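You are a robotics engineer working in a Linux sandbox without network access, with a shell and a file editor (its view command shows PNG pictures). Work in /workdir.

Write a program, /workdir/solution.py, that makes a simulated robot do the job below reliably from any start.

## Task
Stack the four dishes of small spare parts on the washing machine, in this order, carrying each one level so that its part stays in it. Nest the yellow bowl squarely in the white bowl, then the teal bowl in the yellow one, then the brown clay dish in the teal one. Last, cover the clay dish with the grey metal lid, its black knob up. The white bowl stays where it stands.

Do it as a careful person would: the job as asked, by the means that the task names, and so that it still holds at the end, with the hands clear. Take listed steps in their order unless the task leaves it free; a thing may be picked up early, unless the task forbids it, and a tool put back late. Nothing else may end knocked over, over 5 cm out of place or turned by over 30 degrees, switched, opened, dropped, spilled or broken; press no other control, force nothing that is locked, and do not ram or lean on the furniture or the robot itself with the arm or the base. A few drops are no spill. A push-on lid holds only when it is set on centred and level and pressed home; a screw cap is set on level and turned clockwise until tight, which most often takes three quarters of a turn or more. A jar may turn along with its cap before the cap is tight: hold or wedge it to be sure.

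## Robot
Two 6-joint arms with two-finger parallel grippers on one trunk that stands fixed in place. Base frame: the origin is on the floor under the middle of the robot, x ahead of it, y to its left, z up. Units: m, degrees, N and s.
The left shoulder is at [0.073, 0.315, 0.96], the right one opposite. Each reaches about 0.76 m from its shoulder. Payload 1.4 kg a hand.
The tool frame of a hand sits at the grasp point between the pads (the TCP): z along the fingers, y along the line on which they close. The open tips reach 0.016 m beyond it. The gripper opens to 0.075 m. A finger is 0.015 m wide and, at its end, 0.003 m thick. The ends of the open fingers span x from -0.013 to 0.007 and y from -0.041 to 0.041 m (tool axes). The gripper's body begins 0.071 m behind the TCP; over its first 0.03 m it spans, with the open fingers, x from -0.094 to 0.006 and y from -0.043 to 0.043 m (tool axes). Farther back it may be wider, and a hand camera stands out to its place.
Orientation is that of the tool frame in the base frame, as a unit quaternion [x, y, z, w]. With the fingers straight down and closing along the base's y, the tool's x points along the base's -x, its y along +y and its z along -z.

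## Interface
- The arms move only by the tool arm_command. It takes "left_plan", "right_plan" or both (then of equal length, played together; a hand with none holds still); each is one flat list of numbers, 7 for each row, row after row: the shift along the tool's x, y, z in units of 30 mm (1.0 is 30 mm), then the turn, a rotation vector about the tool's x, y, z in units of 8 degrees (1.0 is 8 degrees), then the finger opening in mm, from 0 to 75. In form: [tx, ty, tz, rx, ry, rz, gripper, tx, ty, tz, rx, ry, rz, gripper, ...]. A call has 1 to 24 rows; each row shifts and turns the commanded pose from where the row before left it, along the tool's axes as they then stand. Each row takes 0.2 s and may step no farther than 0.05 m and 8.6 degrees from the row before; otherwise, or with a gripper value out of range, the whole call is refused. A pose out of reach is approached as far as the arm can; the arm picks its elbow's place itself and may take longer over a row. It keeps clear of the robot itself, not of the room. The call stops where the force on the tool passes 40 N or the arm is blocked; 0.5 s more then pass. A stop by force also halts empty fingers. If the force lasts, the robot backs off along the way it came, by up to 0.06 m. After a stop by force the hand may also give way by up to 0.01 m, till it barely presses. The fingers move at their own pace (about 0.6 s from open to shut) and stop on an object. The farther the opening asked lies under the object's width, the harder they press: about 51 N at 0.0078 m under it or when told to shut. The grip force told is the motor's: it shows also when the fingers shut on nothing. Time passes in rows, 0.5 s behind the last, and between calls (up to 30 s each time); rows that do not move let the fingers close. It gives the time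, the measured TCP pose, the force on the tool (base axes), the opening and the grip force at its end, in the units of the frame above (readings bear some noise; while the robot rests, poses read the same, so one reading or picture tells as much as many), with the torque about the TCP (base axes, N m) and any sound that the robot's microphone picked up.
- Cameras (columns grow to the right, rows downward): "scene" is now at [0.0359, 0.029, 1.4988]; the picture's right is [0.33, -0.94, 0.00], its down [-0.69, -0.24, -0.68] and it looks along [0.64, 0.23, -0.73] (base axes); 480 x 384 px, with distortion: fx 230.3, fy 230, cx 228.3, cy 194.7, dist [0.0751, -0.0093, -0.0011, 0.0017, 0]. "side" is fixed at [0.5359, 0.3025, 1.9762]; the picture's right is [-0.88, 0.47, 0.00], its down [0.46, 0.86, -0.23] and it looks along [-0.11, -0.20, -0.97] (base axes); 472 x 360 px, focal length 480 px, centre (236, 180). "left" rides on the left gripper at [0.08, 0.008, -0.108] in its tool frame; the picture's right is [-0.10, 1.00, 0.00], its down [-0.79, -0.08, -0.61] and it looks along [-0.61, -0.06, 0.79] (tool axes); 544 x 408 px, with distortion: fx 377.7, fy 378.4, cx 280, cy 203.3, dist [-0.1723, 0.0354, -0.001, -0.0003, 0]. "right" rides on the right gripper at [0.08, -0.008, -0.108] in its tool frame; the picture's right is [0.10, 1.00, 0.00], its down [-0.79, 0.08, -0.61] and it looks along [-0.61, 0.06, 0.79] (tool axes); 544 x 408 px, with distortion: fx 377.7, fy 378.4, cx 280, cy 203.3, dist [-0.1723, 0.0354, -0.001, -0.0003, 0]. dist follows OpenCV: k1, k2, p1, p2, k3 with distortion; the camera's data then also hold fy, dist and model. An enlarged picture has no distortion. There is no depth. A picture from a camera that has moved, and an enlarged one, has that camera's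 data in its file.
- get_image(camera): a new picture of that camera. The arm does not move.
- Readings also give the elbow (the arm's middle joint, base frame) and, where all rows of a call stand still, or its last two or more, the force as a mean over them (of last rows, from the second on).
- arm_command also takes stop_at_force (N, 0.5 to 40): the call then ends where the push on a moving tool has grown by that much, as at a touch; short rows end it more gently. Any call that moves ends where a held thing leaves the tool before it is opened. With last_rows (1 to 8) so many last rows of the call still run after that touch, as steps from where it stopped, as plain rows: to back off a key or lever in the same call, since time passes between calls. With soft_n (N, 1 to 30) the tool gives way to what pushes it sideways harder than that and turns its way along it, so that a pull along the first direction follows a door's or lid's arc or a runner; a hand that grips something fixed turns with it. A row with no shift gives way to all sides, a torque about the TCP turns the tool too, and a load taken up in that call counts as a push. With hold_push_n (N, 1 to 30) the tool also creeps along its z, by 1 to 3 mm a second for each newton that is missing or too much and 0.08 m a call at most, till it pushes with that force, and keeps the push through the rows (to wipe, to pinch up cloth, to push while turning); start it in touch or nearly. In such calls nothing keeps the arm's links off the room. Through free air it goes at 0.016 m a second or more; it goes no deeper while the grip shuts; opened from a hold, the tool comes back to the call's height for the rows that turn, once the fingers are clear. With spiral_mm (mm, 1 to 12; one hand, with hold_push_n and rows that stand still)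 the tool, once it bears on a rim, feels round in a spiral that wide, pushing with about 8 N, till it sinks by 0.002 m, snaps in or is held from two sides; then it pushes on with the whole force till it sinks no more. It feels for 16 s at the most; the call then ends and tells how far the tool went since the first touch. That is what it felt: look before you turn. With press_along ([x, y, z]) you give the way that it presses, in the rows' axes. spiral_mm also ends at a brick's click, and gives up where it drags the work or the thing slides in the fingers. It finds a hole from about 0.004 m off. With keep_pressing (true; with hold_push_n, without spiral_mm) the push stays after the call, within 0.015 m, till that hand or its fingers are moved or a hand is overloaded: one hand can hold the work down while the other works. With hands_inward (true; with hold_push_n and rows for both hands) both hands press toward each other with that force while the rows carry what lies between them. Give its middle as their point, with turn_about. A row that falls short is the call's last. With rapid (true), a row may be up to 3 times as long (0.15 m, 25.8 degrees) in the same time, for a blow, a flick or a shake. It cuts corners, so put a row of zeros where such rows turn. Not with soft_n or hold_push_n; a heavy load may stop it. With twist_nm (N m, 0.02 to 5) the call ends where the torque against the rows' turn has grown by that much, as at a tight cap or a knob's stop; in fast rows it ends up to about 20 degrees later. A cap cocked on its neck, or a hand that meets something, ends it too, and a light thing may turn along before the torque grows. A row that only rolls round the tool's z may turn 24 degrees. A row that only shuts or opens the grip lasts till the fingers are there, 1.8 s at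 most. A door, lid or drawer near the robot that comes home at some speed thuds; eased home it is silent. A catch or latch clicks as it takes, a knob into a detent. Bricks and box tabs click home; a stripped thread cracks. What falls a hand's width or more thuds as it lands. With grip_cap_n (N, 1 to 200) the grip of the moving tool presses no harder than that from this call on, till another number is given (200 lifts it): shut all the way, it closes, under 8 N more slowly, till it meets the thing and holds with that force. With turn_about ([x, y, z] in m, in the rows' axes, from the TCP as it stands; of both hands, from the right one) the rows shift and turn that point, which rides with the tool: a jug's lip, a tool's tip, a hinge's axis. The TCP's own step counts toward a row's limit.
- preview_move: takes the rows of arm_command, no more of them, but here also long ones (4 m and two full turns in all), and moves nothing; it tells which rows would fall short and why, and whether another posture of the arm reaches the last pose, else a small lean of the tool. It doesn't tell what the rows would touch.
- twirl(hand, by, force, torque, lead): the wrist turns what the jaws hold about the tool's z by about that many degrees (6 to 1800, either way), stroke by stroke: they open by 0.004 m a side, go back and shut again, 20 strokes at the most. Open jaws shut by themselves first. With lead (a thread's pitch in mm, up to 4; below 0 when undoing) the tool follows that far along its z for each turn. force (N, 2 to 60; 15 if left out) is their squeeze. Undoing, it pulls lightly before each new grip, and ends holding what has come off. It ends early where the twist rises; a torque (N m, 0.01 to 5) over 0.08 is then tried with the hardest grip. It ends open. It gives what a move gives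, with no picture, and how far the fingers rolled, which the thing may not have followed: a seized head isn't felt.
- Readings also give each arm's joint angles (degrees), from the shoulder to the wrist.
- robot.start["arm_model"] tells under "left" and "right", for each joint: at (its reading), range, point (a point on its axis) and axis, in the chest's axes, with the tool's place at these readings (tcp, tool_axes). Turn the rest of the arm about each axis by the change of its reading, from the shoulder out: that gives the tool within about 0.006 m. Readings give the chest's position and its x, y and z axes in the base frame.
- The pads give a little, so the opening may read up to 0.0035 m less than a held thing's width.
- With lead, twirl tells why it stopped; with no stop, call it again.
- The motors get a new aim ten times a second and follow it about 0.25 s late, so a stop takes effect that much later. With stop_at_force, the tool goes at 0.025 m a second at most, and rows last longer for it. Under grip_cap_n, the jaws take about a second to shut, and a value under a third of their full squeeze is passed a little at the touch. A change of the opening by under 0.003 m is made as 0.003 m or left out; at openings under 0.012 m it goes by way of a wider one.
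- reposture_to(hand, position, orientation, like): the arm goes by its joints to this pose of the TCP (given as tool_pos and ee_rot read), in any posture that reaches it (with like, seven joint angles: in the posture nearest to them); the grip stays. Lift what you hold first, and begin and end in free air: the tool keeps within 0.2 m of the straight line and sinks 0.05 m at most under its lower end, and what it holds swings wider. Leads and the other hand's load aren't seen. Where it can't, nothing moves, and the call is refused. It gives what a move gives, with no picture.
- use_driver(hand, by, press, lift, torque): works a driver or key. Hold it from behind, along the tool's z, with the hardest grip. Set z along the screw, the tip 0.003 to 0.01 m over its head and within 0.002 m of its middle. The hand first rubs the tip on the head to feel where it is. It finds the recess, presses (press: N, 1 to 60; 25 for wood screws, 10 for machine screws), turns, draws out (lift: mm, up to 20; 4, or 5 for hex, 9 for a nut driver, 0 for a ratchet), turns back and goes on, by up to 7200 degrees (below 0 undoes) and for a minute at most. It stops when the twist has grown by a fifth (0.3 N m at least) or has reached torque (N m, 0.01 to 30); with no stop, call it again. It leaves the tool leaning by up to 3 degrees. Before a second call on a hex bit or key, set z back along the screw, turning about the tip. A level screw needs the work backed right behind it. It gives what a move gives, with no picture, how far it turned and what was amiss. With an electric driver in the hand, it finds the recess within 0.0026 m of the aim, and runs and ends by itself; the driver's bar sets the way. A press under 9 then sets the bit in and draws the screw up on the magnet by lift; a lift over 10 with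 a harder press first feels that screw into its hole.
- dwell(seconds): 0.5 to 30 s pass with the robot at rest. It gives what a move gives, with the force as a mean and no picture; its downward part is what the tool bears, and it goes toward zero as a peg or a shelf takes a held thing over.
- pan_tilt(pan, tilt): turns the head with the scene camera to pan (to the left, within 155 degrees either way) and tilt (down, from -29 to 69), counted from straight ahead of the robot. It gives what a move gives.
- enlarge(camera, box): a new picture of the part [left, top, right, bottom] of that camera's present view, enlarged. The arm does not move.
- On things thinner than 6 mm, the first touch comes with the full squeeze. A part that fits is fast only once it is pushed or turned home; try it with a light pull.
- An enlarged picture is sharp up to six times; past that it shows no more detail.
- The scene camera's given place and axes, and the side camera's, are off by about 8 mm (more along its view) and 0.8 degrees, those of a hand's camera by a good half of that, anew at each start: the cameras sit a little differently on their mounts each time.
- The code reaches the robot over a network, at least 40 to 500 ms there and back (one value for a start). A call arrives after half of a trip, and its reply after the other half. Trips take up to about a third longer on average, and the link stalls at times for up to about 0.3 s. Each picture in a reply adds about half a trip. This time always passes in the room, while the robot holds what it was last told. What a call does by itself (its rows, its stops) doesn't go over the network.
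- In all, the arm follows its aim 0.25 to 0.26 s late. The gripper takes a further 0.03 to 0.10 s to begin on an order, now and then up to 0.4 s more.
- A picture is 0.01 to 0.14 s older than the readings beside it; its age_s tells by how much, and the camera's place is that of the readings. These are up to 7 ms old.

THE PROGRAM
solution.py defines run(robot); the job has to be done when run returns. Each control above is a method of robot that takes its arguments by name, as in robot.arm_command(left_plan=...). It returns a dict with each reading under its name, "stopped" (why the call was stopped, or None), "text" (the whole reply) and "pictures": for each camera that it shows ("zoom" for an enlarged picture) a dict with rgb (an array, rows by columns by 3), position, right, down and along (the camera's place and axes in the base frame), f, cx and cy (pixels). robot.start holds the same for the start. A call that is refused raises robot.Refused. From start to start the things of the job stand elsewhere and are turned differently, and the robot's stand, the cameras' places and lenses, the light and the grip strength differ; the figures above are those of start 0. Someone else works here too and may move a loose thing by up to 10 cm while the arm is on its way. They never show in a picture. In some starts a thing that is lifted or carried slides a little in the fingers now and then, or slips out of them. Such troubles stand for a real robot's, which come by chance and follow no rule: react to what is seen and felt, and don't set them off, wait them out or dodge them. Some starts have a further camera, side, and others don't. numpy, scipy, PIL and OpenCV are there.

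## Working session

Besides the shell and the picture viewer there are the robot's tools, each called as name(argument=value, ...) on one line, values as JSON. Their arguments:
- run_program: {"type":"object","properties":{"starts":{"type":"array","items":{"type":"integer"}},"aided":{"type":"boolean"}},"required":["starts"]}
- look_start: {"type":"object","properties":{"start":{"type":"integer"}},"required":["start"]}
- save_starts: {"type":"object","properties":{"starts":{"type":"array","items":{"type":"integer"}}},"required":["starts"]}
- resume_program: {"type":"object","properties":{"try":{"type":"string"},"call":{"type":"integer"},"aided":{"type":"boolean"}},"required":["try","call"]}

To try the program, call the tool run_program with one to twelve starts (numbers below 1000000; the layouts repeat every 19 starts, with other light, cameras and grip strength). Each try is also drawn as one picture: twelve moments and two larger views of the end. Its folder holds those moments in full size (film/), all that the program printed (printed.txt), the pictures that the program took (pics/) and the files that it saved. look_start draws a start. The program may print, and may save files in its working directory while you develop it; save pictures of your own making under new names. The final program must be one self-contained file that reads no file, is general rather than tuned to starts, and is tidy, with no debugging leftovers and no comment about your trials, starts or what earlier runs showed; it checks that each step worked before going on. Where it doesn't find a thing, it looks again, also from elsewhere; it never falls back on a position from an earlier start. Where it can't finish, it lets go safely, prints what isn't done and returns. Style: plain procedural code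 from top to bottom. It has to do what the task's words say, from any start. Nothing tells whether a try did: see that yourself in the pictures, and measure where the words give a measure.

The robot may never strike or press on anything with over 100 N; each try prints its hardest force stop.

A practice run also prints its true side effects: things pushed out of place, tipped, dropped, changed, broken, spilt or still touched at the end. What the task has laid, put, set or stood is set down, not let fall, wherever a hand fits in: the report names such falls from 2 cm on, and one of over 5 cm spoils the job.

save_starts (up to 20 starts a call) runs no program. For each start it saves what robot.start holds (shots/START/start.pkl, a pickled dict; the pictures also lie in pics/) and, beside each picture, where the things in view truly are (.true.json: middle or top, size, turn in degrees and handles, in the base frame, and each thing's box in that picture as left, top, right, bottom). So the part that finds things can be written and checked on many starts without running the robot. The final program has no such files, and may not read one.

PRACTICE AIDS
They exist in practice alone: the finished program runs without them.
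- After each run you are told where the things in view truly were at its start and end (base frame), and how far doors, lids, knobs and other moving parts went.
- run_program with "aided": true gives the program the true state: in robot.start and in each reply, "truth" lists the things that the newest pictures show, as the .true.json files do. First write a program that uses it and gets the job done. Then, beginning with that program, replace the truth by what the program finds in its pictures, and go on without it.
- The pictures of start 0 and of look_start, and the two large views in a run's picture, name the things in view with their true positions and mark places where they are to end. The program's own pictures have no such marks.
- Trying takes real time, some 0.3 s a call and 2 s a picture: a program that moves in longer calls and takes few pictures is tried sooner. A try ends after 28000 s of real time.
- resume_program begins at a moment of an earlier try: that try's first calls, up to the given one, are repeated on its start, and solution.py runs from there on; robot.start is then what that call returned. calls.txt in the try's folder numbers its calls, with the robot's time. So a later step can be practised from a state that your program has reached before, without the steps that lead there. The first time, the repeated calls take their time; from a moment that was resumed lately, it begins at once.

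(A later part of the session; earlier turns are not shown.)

```bash
cd /workdir && wc -l dev/main.py && cat dev/final.sh dev/build.sh dev/cold.py dev/y1.py && cat runs/043_start95/dbg.txt | cut -c1-220 | head -120
```

```text
1127 dev/main.py
cd /workdir; grep -v '#DBG$' dev/main.py > solution.py; python3 -m py_compile solution.py; grep -n "dbg\|DBG\|truth" solution.py; wc -l solution.py
cd /workdir; cat dev/main.py dev/dbg.py > solution.py; python3 -m py_compile solution.py
# usage: cold.py NSTACKED EXPFILE : throw-away solution.py that rebuilds the state with both hands parked
import sys
src=open('/workdir/dev/main.py').read()+open('/workdir/dev/dbg.py').read()+open(sys.argv[2]).read()+'''
def plain_run(robot):
    state.robot = robot
    state.reply = robot.dwell(seconds=0.5)
    r = robot.get_image(camera="scene")
    state.head = r["pictures"]["scene"]
    T = dbg_names(r.get("truth"))
    state.aim, state.sent, state.lead = {}, {}, {}
    for hand in HANDS:
        start_from_reading(hand)
    state.opening = {hand: 75 for hand in HANDS}
    state.gains, state.mount, state.where, state.doubted, state.part_kept, state.tried = {}, {}, {}, {}, {}, []
    state.stack, state.worktop, state.busy, state.held = ORDER[:%d], WORKTOP, None, None
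    head_picture()
    for hand in HANDS:
        calibrate(hand)
    W = np.array(T["clay"]["centre"][:2])
    C = find("clay", pose((*W, 0.94)))
    for n, dz in (("white", 0.088), ("yellow", 0.068), ("teal", 0.039), ("clay", 0)):
        state.where[n] = pose(C[:3, 3] - (0, 0, dz)) if dz else C
    state.home = {n: pose((*(C[:2, 3] + d), 0.85)) for n, d in (("yellow", (-.06, .2)), ("teal", (.12, -.19)), ("clay", (.12, .18)), ("lid", (-.06, -.2)))}
    state.where["lid"] = find("lid")
    state.worktop = state.where["lid"][2, 3] if tipped(state.where["lid"]) < 10 else WORKTOP
    print("worktop", state.worktop, "clay", C[:3, 3], T["clay"]["centre"], "lid", state.where["lid"][:3, 3], tipped(state.where["lid"]))
    exp()
'''%int(sys.argv[1])
open('/workdir/solution.py','w').write(src)

def exp():
    print("STANDS", stand_reel(8))
    print(dbg_names(state.robot.get_image(camera="scene").get("truth")).get("reel"))
  fit 1 left fingers d [-8.9 -8.9  1.2] tilt  m 0.93 c 0 dbt 0.4
  fit 2 right fingers d [ 3.5 -2.4 -6.7] tilt  m 0.92 c 0 dbt 0.5
  fit 3 scene clay d [-5.9 13.3 -0.1] tilt [-0.9  0.6] m 0.71 c 1 dbt 1.1 err [-5. 13. -5.]
  fit 5 scene lid d [ 1.6 -2.1 -3.9] tilt [ 0.4 -0.3] m 0.86 c 1 dbt 1.1 err [-6. 14. -4.]
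worktop 0.8460843950265603 clay [0.505  0.1277 0.9399] [0.51, 0.115, 0.973] lid [ 0.4441 -0.0821  0.8461] 0.47588267236972165
  fit 6 scene reel d [10.3  3.9  1. ] tilt [ 6.4 -1.1] m 0.32 c 1 dbt 2.4
  fit 6 scene reel d [-7.4  0.4 -1.7] tilt [55.9  8.1] m 0.49 c 1 dbt 2.2
  fit 6 scene reel d [-9.  -3.  -0.7] tilt [52.3 23.3] m 0.69 c 1 dbt 2.2
  fit 6 scene reel d [-4.5  6.3  1.1] tilt [-44.4  35.9] m 0.40 c 1 dbt 2.3
reel (array([0.486, 0.134, 0.96 ]), array([ 0.91,  0.41, -0.01]))
   stands? clay [-0.9  0.6 -0. ] [-0.9  0.6]
reel plan 40.4 left [(array([0.483, 0.141, 0.972]), array([-16.,  28.,  72.,  59., -22.,  46.]), 150), (array([0.444, 0.327, 0.869]), array([  5.,  29.,  93.,  48.,   3., -15.]), 170)]
  fit 7 left clay d [  9.4 -16.   12.9] tilt [-2.7  1.9] m 0.69 c 1 dbt 0.6 err [ 5. -4.  8.]
  fit 8 left clay d [-2.7 -1.9 -2. ] tilt [-2.5  2.3] m 0.65 c 1 dbt 0.3 err [ 2. -6.  6.]
  fit 9 left clay d [-0.7  0.3  0.3] tilt [-2.5  2.4] m 0.53 c 1 dbt 0.2 err [ 1. -5.  6.]
  at t 310.8 w 0.0441 F [1.3, 0.8, -0.5] tcp [0.49  0.122 0.987] lag [1. 1. 1.] | reel [0.494, 0.122, 0.963] 89 | clay [0.51, 0.115, 0.973] 2
  shut t 313.3 w 0.0315 F [5.0, -0.3, 0.7] tcp [0.489 0.122 0.985] lag [ 1.  1. -1.] | reel [0.495, 0.117, 0.962] 88 | clay [0.511, 0.114, 0.971] 4
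  over t 331.9 w 0.0315 F [2.2, 0.5, 7.0] tcp [0.446 0.328 0.888] lag [ 0.  1. 11.] | reel [0.446, 0.328, 0.864] 90 | clay [0.511, 0.114, 0.971] 4
  touch t 333.0 w 0.0315 F [1.9, 0.1, 8.8] tcp [0.447 0.328 0.886] lag [ 1.  2. 12.] | reel [0.446, 0.328, 0.864] 90 | clay [0.511, 0.114, 0.971] 4
  touch t 334.1 w 0.0315 F [2.7, 0.7, 9.7] tcp [0.447 0.327 0.884] lag [ 1.  1. 13.] | reel [0.446, 0.328, 0.864] 90 | clay [0.511, 0.114, 0.971] 4
  touch t 335.1 w 0.0315 F [3.2, 1.0, 9.4] tcp [0.448 0.328 0.884] lag [ 2.  2. 15.] | reel [0.447, 0.328, 0.864] 90 | clay [0.511, 0.114, 0.971] 4
  touch t 336.2 w 0.0315 F [1.8, -0.2, 10.0] tcp [0.449 0.328 0.883] lag [ 3.  2. 17.] | reel [0.447, 0.328, 0.864] 90 | clay [0.511, 0.114, 0.971] 4
  fit 10 scene clay d [-1.1 -0.1 -1. ] tilt [-3.1  1.9] m 0.83 c 1 dbt 1.3 err [-6. 13. -4.]
  fit 13 scene reel d [4. 3. 1.] tilt [-4.3 -6.7] m 0.32 c 1 dbt 3.2
  fit 14 scene reel d [-6.  -3.2 -0.9] tilt [-1.9 -1.6] m 0.30 c 1 dbt 2.3
  fit 14 scene reel d [-3.5 -1.3  0.6] tilt [51.9 20.8] m 0.39 c 1 dbt 2.4
  fit 14 scene reel d [ 3.6  0.8 -0.5] tilt [-20.1  53.7] m 0.83 c 1 dbt 2.0
reel (array([0.431, 0.338, 0.862]), array([-0.35,  0.94,  0.01]))
   stands? clay [-2.   0.6 -1. ] [-3.1  1.9]
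reel plan 6.3 left [(array([0.429, 0.343, 0.869]), array([ 27.,  31., 105.,  49., -35., -82.]), 145), (array([0.499, 0.13 , 0.966]), array([-19.,  13., 104.,  16.,  -8.,   7.]), 132)]
  fit 15 left reel d [12.5 -9.3  4. ] tilt [-20.6  53.4] m 0.72 c 1 dbt 1.3 err [-4. 19.  1.]
  fit 16 left reel d [-1.9 -2.1 -1.9] tilt [-19.9  53.7] m 0.76 c 1 dbt 0.7 err [-5. 17. -1.]
  fit 17 left reel d [-0.6  0.6  1.3] tilt [-19.8  53.7] m 0.65 c 1 dbt 0.6 err [-6. 17.  0.]
  at t 377.3 w 0.0454 F [-0.5, 0.9, 2.3] tcp [0.439 0.333 0.874] lag [-3. -0. -1.] | reel [0.441, 0.326, 0.864] 90 | clay [0.511, 0.114, 0.971] 4
  shut t 379.8 w 0.0258 F [-1.6, 0.5, 0.8] tcp [0.439 0.332 0.872] lag [-3. -1. -2.] | reel [0.441, 0.326, 0.864] 90 | clay [0.511, 0.114, 0.971] 4
  fit 18 left clay d [  8.4 -16.9  14.3] tilt [-4.6  3.6] m 0.64 c 1 dbt 0.5 err [ 3. -4. 10.]
  fit 19 left clay d [-1.6 -0.5 -1. ] tilt [-4.6  3.9] m 0.63 c 1 dbt 0.2 err [ 1. -5.  9.]
  fit 20 left clay d [-0.6  0.6 -0.7] tilt [-4.6  3.9] m 0.52 c 1 dbt 0.2 err [ 0. -4.  9.]
  over t 399.4 w 0.0258 F [0.0, 1.3, 1.6] tcp [0.505 0.115 0.985] lag [-1.  3. -1.] | reel [0.511, 0.117, 0.974] 10 | clay [0.511, 0.114, 0.971] 4
  touch t 400.5 w 0.0258 F [0.2, 0.1, 1.3] tcp [0.506 0.114 0.983] lag [-0.  2.  0.] | reel [0.512, 0.116, 0.971] 10 | clay [0.511, 0.114, 0.971] 4
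  touch t 401.6 w 0.0258 F [0.8, 0.9, 2.1] tcp [0.506 0.114 0.978] lag [-0.  2. -1.] | reel [0.512, 0.116, 0.967] 10 | clay [0.511, 0.114, 0.971] 4
  touch t 402.6 w 0.0258 F [-1.6, 0.9, 2.2] tcp [0.507 0.113 0.978] lag [1. 2. 1.] | reel [0.513, 0.115, 0.967] 10 | clay [0.511, 0.114, 0.971] 5
  touch t 403.7 w 0.0258 F [0.4, 0.0, 3.8] tcp [0.508 0.112 0.978] lag [2. 1. 4.] | reel [0.514, 0.115, 0.967] 11 | clay [0.511, 0.114, 0.971] 5
  touch t 404.8 w 0.0258 F [1.4, -0.4, 4.0] tcp [0.509 0.112 0.978] lag [3. 1. 7.] | reel [0.514, 0.114, 0.967] 12 | clay [0.511, 0.114, 0.971] 5
  fit 21 scene clay d [ 0.2  0.1 -1.1] tilt [-4.   2.4] m 0.83 c 1 dbt 1.3 err [-6. 13. -5.]
  fit 22 scene reel d [13.4  1.1 -0.9] tilt [-3.4  2.5] m 0.65 c 1 dbt 2.2
reel (array([0.498, 0.134, 0.958]), array([-0.06,  0.04,  1.  ]))
STANDS True
None
```

```bash
cd /workdir && sed -n 1,420p dev/main.py
```

```text
"""Stack the dishes of spare parts on the washing machine and cover them with the lid.

Poses are 4 x 4 matrices in the base frame. A dish's frame has its origin in the middle of
its foot and z up its axis.
"""
import itertools
import math
from types import SimpleNamespace

import cv2
import numpy as np
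from scipy.spatial.transform import Rotation

# ---------------------------------------------------------------------------- the job

ORDER = ["white", "yellow", "teal", "clay", "lid"]
UNDER = dict(zip(ORDER[1:], ORDER))
WORDS = {"white": "white bowl", "yellow": "yellow bowl", "teal": "teal bowl", "clay": "clay dish", "lid": "lid"}
WORKTOP = 0.85


def bowl_parts(radius, tint):
    wall = [(radius * r, 0.066 * z) for r, z in ((0.45, 0), (0.78, 0.2), (0.95, 0.6), (1, 1))]
    lip = [(radius + 0.0026, 0.0645), (radius + 0.0026, 0.0665), (radius + 0.001, 0.068)]
    return [(wall, tint), (lip, tint)]


# Each thing is made of convex round parts: a profile of (radius, height) and a colour.
PARTS = {
    "white": bowl_parts(0.074, None),
    "yellow": bowl_parts(0.070, "yellow"),
    "teal": bowl_parts(0.070, "teal"),
    "clay": [([(0.033, 0), (0.0645, 0.0236), (0.0696, 0.0544), (0.067, 0.056)], "clay")],
    "lid": [([(0.0826, 0.006), (0.045, 0.019), (0.007, 0.021)], None),
            ([(0.007, 0.021), (0.007, 0.032)], "black"),
            ([(0.007, 0.032), (0.0165, 0.036), (0.0165, 0.044), (0.014, 0.046)], "black")],
    "reel": [([(0.0136, 0), (0.0136, 0.0027)], None), ([(0.0117, 0.0027), (0.0117, 0.0293)], "blue"),
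             ([(0.0136, 0.0293), (0.0136, 0.032)], None)],
}
CREASES = {"clay": [(0.0696, 0.0544), (0.067, 0.056)]}  # circles that show inside the outline, seen from above
RIM = {"white": (0.0766, 0.066), "yellow": (0.0726, 0.066), "teal": (0.0726, 0.066), "clay": (0.0696, 0.056),
       "lid": (0.0826, 0.006), "reel": (0.014, 0.016), "fingers": (0, 0)}
SEAT = {"yellow": 0.017, "teal": 0.029, "clay": 0.039, "lid": 0.056}  # foot over the foot of the dish below
BITE = {"yellow": 0.018, "teal": 0.023, "clay": 0.027, "lid": 0}  # finger tips under the rim
SQUEEZE = {"yellow": 15, "teal": 15, "clay": 45, "lid": 30}
# The share of its outline that a free thing shows.
CLEAR = {"white": 0.8, "yellow": 0.8, "teal": 0.8, "clay": 0.62, "lid": 0.8, "reel": 0.7}
COVERED = {"white": 0.3, "yellow": 0.13, "teal": 0.2, "clay": 0.13}  # the least that shows under a held dish
WALL_LEAN = 7.5
MOST_LEAN = 7  # degrees by which a carried dish may be tipped
KNOB_HEIGHT = 0.042
FLOOR = 0.005  # a dish's floor over its foot

# ---------------------------------------------------------------------------- the robot

HANDS = {"left": 1, "right": -1}
UPPER_ARM, FOREARM, FOREARM_CRANK = 0.264, math.hypot(0.245, 0.06), math.atan2(0.06, 0.245)
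PLAY = np.array([0.2, 0.62, 0.42, 0.28, 0.32, 0.18])  # degrees by which friction holds each joint back
STRETCH = 0.0005  # how far the arm reaches out as it is rid of a load
# The edges of one open finger that the hand's camera sees, in the tool frame.
FINGER = np.array([(-0.031, 0.0375, -0.016), (-0.007, 0.0375, 0.0155), (0.005, 0.0375, 0.016),
                   (0.0057, 0.0398, 0.015), (0.006, 0.0446, -0.012), (0.006, 0.0526, -0.031)])
# Balls (x, y, z, radius) round the camera, its stalk, the gripper's body and the fingers.
BODY = np.array([(0.08, 0.004, -0.108, 0.016), (0.08, -0.004, -0.108, 0.016), (0.045, 0, -0.125, 0.008),
                 (-0.005, 0.07, -0.085, 0.012), (-0.005, -0.07, -0.085, 0.012), (-0.044, 0, -0.14, 0.04),
                 (-0.044, 0, -0.24, 0.05), (-0.08, 0.03, -0.085, 0.014), (-0.08, -0.03, -0.085, 0.014)])
FINGERS = np.array([(0, side * y, z, 0.008) for side in (1, -1) for y, z in ((0.03, 0.008), (0.036, -0.02), (0.045, -0.055))])

state = SimpleNamespace()


class Setback(Exception):
    """A step did not work; the text says how."""


# ---------------------------------------------------------------------------- geometry

def turn(axis, degrees):
    c, s = math.cos(math.radians(degrees)), math.sin(math.radians(degrees))
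    return np.array({"x": [[1, 0, 0], [0, c, -s], [0, s, c]], "y": [[c, 0, s], [0, 1, 0], [-s, 0, c]],
                     "z": [[c, -s, 0], [s, c, 0], [0, 0, 1]]}[axis], float)


def pose(position, rotation=np.eye(3)):
    M = np.eye(4)
    M[:3, :3], M[:3, 3] = rotation, position
    return M


def apply(M, points):
    return np.asarray(points) @ M[:3, :3].T + M[:3, 3]


def shifted(M, by):
    return pose(M[:3, 3] + by, M[:3, :3])


def backed(M, distance):
    return shifted(M, -distance * M[:3, 2])


def spin(vector):
    return Rotation.from_rotvec(vector).as_matrix()


def gap(A, B):
    """The shift and the rotation vector, in base axes, that lead from A to B."""
    return B[:3, 3] - A[:3, 3], Rotation.from_matrix(B[:3, :3] @ A[:3, :3].T).as_rotvec()


def blend(A, B, share):
    shift, rotation = gap(A, B)
    return pose(A[:3, 3] + share * shift, spin(share * rotation) @ A[:3, :3])


def rim_middle(name, M):
    return apply(M, (0, 0, RIM[name][1]))


def tipped(M, other=np.eye(4)):
    """Degrees between the axes of two dishes, or between a dish's axis and the vertical."""
    return math.degrees(math.acos(np.clip(M[:3, 2] @ other[:3, 2], -1, 1)))


def upright_to(axis):
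    """The smallest rotation that takes the vertical to this axis."""
    side = np.cross([0, 0, 1], axis)
    return spin(side / np.sinc(math.acos(np.clip(axis[2], -0.999, 1)) / math.pi))


def shoulder(hand):
    return np.array([0.06, 0.3 * HANDS[hand], 0.96])


def heading(hand, position):
    x, y = position[:2] - shoulder(hand)[:2]
    return math.degrees(math.atan2(y, x))


def tool_pose(hand, q):
    M = pose(shoulder(hand), turn("z", q[0])) @ pose((0.02, 0, 0), turn("y", q[1]))
    M = M @ pose((0, 0, UPPER_ARM), turn("y", q[2] - 90)) @ pose((0.245, 0, 0.06), turn("y", q[3]))
    return M @ pose((0.074, 0, 0), turn("z", q[4]) @ turn("x", q[5])) @ pose((0.1663, 0, -0.044), turn("y", 90))


def joints(hand, M):
    """Joint angles for a tool pose, and how much reach is to spare (below zero where it can't be had)."""
    wrist = apply(M, (-0.044, 0, -0.1663)) - shoulder(hand)
    swing = math.degrees(math.atan2(wrist[1], wrist[0]))
    A = turn("z", -swing) @ M[:3, :3]
    yaw, pitch = math.degrees(math.asin(np.clip(A[1, 2], -1, 1))), math.atan2(-A[2, 2], A[0, 2])
    B = (turn("y", math.degrees(pitch)) @ turn("z", yaw)).T @ A
    out, up = math.hypot(wrist[0], wrist[1]) - 0.02 - 0.074 * math.cos(pitch), wrist[2] + 0.074 * math.sin(pitch)
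    span = math.hypot(out, up)
    bend = math.acos(np.clip((span ** 2 - UPPER_ARM ** 2 - FOREARM ** 2) / (2 * UPPER_ARM * FOREARM), -1, 1))
    lift = math.atan2(out, up) - math.atan2(FOREARM * math.sin(bend), UPPER_ARM + FOREARM * math.cos(bend))
    elbow = bend + FOREARM_CRANK
    q = np.array([swing, math.degrees(lift), math.degrees(elbow), 90 + math.degrees(pitch - lift - elbow), yaw,
                  math.degrees(math.atan2(B[2, 1], B[1, 1]))])
    to_stop = min(172 - q[2], 87 - abs(q[3]), 87 - abs(q[4]), 116 - abs(q[5]))
    return q, min(UPPER_ARM + FOREARM - span, 0.003 * to_stop)


# ---------------------------------------------------------------------------- fitting outlines to pictures

RING = np.radians(np.arange(0, 360, 3.0))


def circle(radius, height, angles=RING):
    return np.c_[radius * np.cos(angles), radius * np.sin(angles), np.full(len(angles), height)]


def pixels(pic, points, lens=True):
    d = points - pic["position"]
    depth = np.maximum(d @ pic["along"], 0.01)
    x, y = d @ pic["right"] / depth, d @ pic["down"] / depth
    if lens and "dist" in pic:
        k1, k2, p1, p2, k3 = pic["dist"]
        r2 = np.minimum(x * x + y * y, 2.0)
        g = 1 + r2 * (k1 + r2 * (k2 + r2 * k3))
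        x, y = x * g + 2 * p1 * x * y + p2 * (r2 + 2 * x * x), y * g + p1 * (r2 + 2 * y * y) + 2 * p2 * x * y
    return np.stack([pic["f"] * x + pic["cx"], pic.get("fy", pic["f"]) * y + pic["cy"]], -1)


def in_view(pic, uv):
    height, width = pic["rgb"].shape[:2]
    return (uv[..., 0] > 4) & (uv[..., 1] > 4) & (uv[..., 0] < width - 5) & (uv[..., 1] < height - 5)


def colours_at(pic, uv):
    uv = uv.astype(np.float32)
    return cv2.remap(pic["rgb"], uv[..., 0], uv[..., 1], cv2.INTER_LINEAR, borderMode=cv2.BORDER_REPLICATE)


def tinted(tint, rgb):
    """How well colours match a tint, from 0 to 1; for black, a measure of darkness."""
    r, g, b = rgb[..., 0], rgb[..., 1], rgb[..., 2]
    top = rgb.max(-1) + 12
    if tint == "yellow":
        return np.clip(((g - b) / top - 0.2) / 0.15, 0, 1) * (r > 0.9 * g)
    if tint == "teal":
        return np.clip(((np.minimum(g, 1.2 * b) - r) / top - 0.15) / 0.15, 0, 1)
    if tint == "clay":
        return np.clip(((r - np.maximum(g, b)) / top - 0.12) / 0.15, 0, 1) * ((g - b) / top < 0.25)
    if tint == "blue":
        return np.clip(((b - np.maximum(r, g)) / top - 0.12) / 0.15, 0, 1)
    return 2.5 * np.log(150 / np.minimum(top, 150))


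def finger_edges():
    edges = []
    for side in (1, -1):
        corners = FINGER * [1, side, 1]
        for a, b, count in zip(corners, corners[1:], (14, 8, 3, 12, 14)):
            points = a + np.outer((np.arange(count) + 0.5) / count, b - a)
            edges.append((points, points + 0.01 * side * (b - a), "black"))
    return edges


def dish_edges(pic, name, M):
    hulls = []
    for profile, tint in PARTS[name]:
        cloud = np.concatenate([circle(r, z) for r, z in profile])
        uv = pixels(pic, apply(M, cloud), lens=False).astype(np.float32)
        ring = cv2.convexHull(uv, returnPoints=False)[:, 0]
        ring = np.r_[ring, ring[0]]
        hulls.append((cloud[ring], uv[ring], np.r_[0, np.cumsum(np.linalg.norm(np.diff(uv[ring], axis=0), axis=1))], tint))
    step = max(hull[2][-1] for hull in hulls) / 200
    eye = apply(np.linalg.inv(M), pic["position"])
    near = math.atan2(eye[1], eye[0]) + np.radians(np.arange(-81, 82, 3))
    edges = [(circle(r, z, near), circle(r, z, near + 0.01), None) for r, z in CREASES.get(name, ()) if eye[2] > z + 0.004]
    for cloud, _, way, tint in hulls:
        at = np.arange(0, way[-1], step / 2 if tint == "black" else step)
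        points, ahead = (np.stack([np.interp(s, way, c, period=way[-1]) for c in cloud.T], 1) for s in (at, at + 0.5))
        flat = pixels(pic, apply(M, points), lens=False).tolist()
        free = np.ones(len(at), bool)
        for other, border, _, other_tint in hulls:
            nearer = abs(other[0, 2] - eye[2]) < abs(cloud[0, 2] - eye[2])
            if other is not cloud and (nearer if name == "reel" else other_tint in (tint, "black")):
                free &= [cv2.pointPolygonTest(border, uv, True) < -0.3 for uv in flat]
        edges.append((points[free], ahead[free], tint))
    return edges


def nested(name, points):
    """Which points of a dish are hidden down in the dish that it goes into."""
    if UNDER.get(name) not in state.where:
        return np.zeros(len(points), bool)
    radius, height = RIM[UNDER[name]]
    x, y, z = apply(np.linalg.inv(state.where[UNDER[name]]), points).T
    return (np.hypot(x, y) < radius) & (z < height + 0.002)


def outline(pic, name, M):
    """Points of a thing's outline in its own frame, their outward normals in the picture and their tints."""
    edges = finger_edges() if name == "fingers" else dish_edges(pic, name, M)
    points, ahead = (np.concatenate([edge[k] for edge in edges]) for k in (0, 1))
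    along = pixels(pic, apply(M, ahead)) - pixels(pic, apply(M, points))
    normals = np.c_[along[:, 1], -along[:, 0]] / np.maximum(np.linalg.norm(along, axis=1), 1e-9)[:, None]
    shown = ~nested(name, apply(M, points))
    return points[shown], normals[shown], np.array([edge[2] for edge in edges for _ in edge[0]], object)[shown]


def edge_table(pic, uv, normals, tints, reach, depth):
    """The edges within reach of each outline point, by half pixels: their scores and their exact offsets."""
    deep = int(np.clip(2 * depth, 6, 30))
    offsets = np.arange(-2 * reach - deep, 2 * reach + 7) / 2
    at = uv[:, None] + offsets[None, :, None] * normals[:, None]
    along = np.c_[-normals[:, 1], normals[:, 0]][:, None]
    rgb = sum(colours_at(pic, at + side * along) for side in (-1.5, 0, 1.5)) / 3
    k = np.arange(deep, len(offsets) - 6)
    slope = np.linalg.norm(rgb[:, k + 1] - rgb[:, k - 1], axis=2)
    score = slope / (slope + 6) * in_view(pic, at[:, k])
    for tint in set(tints) - {None}:
        has = tinted(tint, rgb[tints == tint])
        within = has[:, k - 6] if tint == "black" else np.maximum(has[:, k - 6], has[:, k - deep])
        score[tints == tint] *= 0.15 + 0.85 * np.clip(within - has[:, k + 6], 0, 1)
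    before, after = np.roll(slope, 1, 1), np.roll(slope, -1, 1)
    peak = (slope >= before) & (slope > after) & (slope > 2)
    peak[:, [0, -1]] = False
    return score * peak, offsets[k] + peak * 0.25 * (before - after) / np.minimum(before - 2 * slope + after, -1e-3)


def best_step(J, score, exact, reach, z, rng):
    """The change of pose that lays most outline points on edges. J gives their motion; z is the change so far."""
    slack = max(0.6, reach / 12)
    last, wide = score.shape[1] - 1, int(5 * slack)
    padded = np.pad(score, ((0, 0), (wide, wide)))
    near = np.max([padded[:, d:d + last + 1] * math.exp(-0.125 * ((d - wide) / slack) ** 2) for d in range(2 * wide + 1)], 0)

    def merit(steps):
        k = np.clip(np.rint(2 * (steps @ J.T + reach)).astype(int), 0, last)
        return (near[np.arange(len(J)), k] * (k > 0) * (k < last)).sum(1) - ((z + steps) ** 2).sum(1)

    row, column = np.nonzero(score)
    rows, offsets, scores = J[row], exact[row, column], score[row, column]
    odds = scores ** 3 / np.sqrt(np.bincount(row, scores ** 3)[row])
    picks = rng.choice(len(row), (3000 if reach > 3 else 1, 5), p=odds / odds.sum())
    A, b = rows[picks] / slack, offsets[picks] / slack
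    tries = np.linalg.solve(A.transpose(0, 2, 1) @ A + np.eye(5), (np.einsum("nij,ni->nj", A, b) - z)[..., None])[..., 0]
    tries[0] = 0
    best = tries[np.argsort(-merit(tries))[:12]]
    for step in best:
        for _ in range(6):
            weight = scores * np.exp(-0.5 * ((offsets - rows @ step) / (1.3 * slack)) ** 2) / (4 * slack ** 2)
            step[:] = np.linalg.solve((rows.T * weight) @ rows + np.eye(5), rows.T @ (weight * offsets) - z)
    return best[merit(best).argmax()]


def fit(pic, name, guess, shift, tip, axes=np.eye(3)):
    """Fit a thing's outline, about `shift` metres (along the given axes) and `tip` degrees from a guess.

    Gives the pose, the share of the outline in view that lies on edges, and the doubt of the position in metres.
    """
    rng = np.random.default_rng(0)
    spread = np.r_[np.ones(3) * shift, np.radians([tip, tip])]
    pivot = rim_middle(name, guess)

    def moved(z):
        R = spin(guess[:3, :2] @ (z[3:] * spread[3:]))
        return pose(pivot + axes @ (z[:3] * spread[:3]) + R @ (guess[:3, 3] - pivot), R @ guess[:3, :3])

    scale = pic["f"] / max((pivot - pic["position"]) @ pic["along"], 0.08)
    widest, z = int(np.clip(2.5 * np.max(shift) * scale, 8, 90)), np.zeros(5)
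    for reach in (widest, max(widest // 2, 8), max(widest // 4, 8), 7, 3):
        points, normals, tints = outline(pic, name, moved(z))
        if len(points) < 20:
            return guess, 0.0, np.inf
        uv = pixels(pic, apply(moved(z), points))
        J = np.stack([((pixels(pic, apply(moved(z + 0.01 * e), points)) - uv) * normals).sum(1) / 0.01 for e in np.eye(5)], 1)
        score, exact = edge_table(pic, uv, normals, tints, reach, 0.006 * scale)
        pic["dbg"] = uv, 0 * uv[:, 0]  #DBG
        if np.count_nonzero(score) < 20:
            return guess, 0.0, np.inf
        step = best_step(J, score, exact, reach, z, rng)
        z = z + step
    hit = (score * (abs(exact - (J @ step)[:, None]) < 1.2)).max(1)
    doubt = np.sqrt(np.diag(np.linalg.inv((J.T * hit) @ J / 4 + np.eye(5)))) * spread
    pic["dbg"] = uv, hit  #DBG
    dbg_fit(pic, name, guess, shift, tip, moved(z), hit.sum() / max(in_view(pic, uv).sum(), 60), np.linalg.norm(doubt[:3]))  #DBG
    return moved(z), hit.sum() / max(in_view(pic, uv).sum(), 60), np.linalg.norm(doubt[:3])


def best_fit(pic, name, guess, shift, tip):
    """Fit near the guess, or farther from it where that matches clearly better."""
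    near, far = fit(pic, name, guess, shift, tip), fit(pic, name, guess, min(3 * shift, 0.025), 2 * tip)
    return (far if far[1] > near[1] + 0.08 else near)[:2]


def looks_right(pic, name, M):
    """Whether a dish shows its colour inside its rim, the lid its black knob or the reel its blue thread."""
    if name == "reel":
        return tinted("blue", colours_at(pic, pixels(pic, apply(M, circle(0.01, RIM[name][1])))[None])).mean() > 0.25
    radius, height = (0.014, 0.04) if name == "lid" else (RIM[name][0], RIM[name][1] - 0.008)
    uv = pixels(pic, apply(M, np.concatenate([circle(share * radius, height, RING[::4]) for share in (0.4, 0.6, 0.8)])))
    rgb = colours_at(pic, uv[None])[0][in_view(pic, uv)]
    shows = tinted("black", rgb) > 1 if name == "lid" else pale(rgb) if name == "white" else tinted(name, rgb) > 0.3
    pic["shows"] = np.mean(shows) if len(rgb) else 0  #DBG
    return len(rgb) > 10 and np.mean(shows) > (0.4 if name in ("white", "lid") else 0.15)


def pale(rgb):
    return (rgb.max(-1) > 60) & (rgb.min(-1) > 0.6 * rgb.max(-1))


def likely_places(pic, name, foot):
    """Where a thing with its foot at this height shows its rim and colour, the best place first."""
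    radius, height = RIM[name]
    cell = 0.0025
    x, y = np.meshgrid(np.arange(0.2, 1.05, cell), np.arange(-0.6, 0.7, cell), indexing="ij")

    def plan_view(z):
        uv = pixels(pic, np.stack([x, y, np.full(x.shape, foot + z)], -1))
        return colours_at(pic, uv), in_view(pic, uv)

    def mean_under(image, kernel):
        return cv2.filter2D(image.astype(np.float32), -1, (kernel / kernel.sum()).astype(np.float32))

    top, seen = plan_view(height)
    gx, gy = (cv2.Sobel(top, cv2.CV_32F, *order) / 8 for order in ((0, 1), (1, 0)))
    norm = seen / ((gx * gx + gy * gy).sum(2) + 30)
    u, v = np.meshgrid(*[np.arange(-40, 41) * cell] * 2, indexing="ij")
    r, angle = np.hypot(u, v), np.arctan2(v, u)
    ring = np.exp(-0.5 * ((r - radius + 0.001) / 0.002) ** 2).astype(np.float32)
    score = sum(cv2.filter2D((part.sum(2) * norm).astype(np.float32), -1, (ring * wave / ring.sum()).astype(np.float32))
                for part, wave in ((gx * gx - gy * gy, np.cos(2 * angle)), (2 * gx * gy, np.sin(2 * angle))))
    if name == "lid":
        knob = tinted("black", plan_view(KNOB_HEIGHT)[0]) > 1
        score *= mean_under(pale(top), r < radius) * mean_under(knob, r < 0.013)
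    elif name == "reel":
        score = mean_under(tinted("blue", top), r < 0.01) - 2 * mean_under(tinted("blue", top), r < 0.035)
    else:
        score *= mean_under(pale(top) if name == "white" else tinted(name, top), r < radius - 0.005)
    places = []
    for _ in range(4):
        i, j = np.unravel_index(score.argmax(), score.shape)
        if score[i, j] > 0.03:
            places.append(pose((x[i, j], y[i, j], foot)))
        score[np.hypot(x - x[i, j], y - y[i, j]) < 0.04] = 0
    return places


def leaning_places(pic):
    """Poses of the lid leaning on the stack at which it shows a black knob on a pale ground, the best first."""
    radius, scored = RIM["lid"][0], []
    for way, tilt in itertools.product(range(0, 360, 4), range(15, 80, 4)):
        R = turn("z", way) @ turn("y", tilt)
        upper_edge = state.where["white"][:3, 3] + turn("z", way) @ (0.067, 0, -2 * radius * R[2, 0])
        M = pose(upper_edge + R @ (radius, 0, -RIM["lid"][1]), R)
        knob, ground = colours_at(pic, pixels(pic, apply(M, [circle(0.01, KNOB_HEIGHT), circle(0.07, 0.01)])))
        scored.append((np.mean(tinted("black", knob) > 1) * np.mean(pale(ground)), M))
    places = []
    for score, M in sorted(scored, key=lambda entry: -entry[0]):
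        if score > 0.3 and all(tipped(M, other) > 15 for other in places):
            places.append(M)
    return places[:3]


# ---------------------------------------------------------------------------- looking
```

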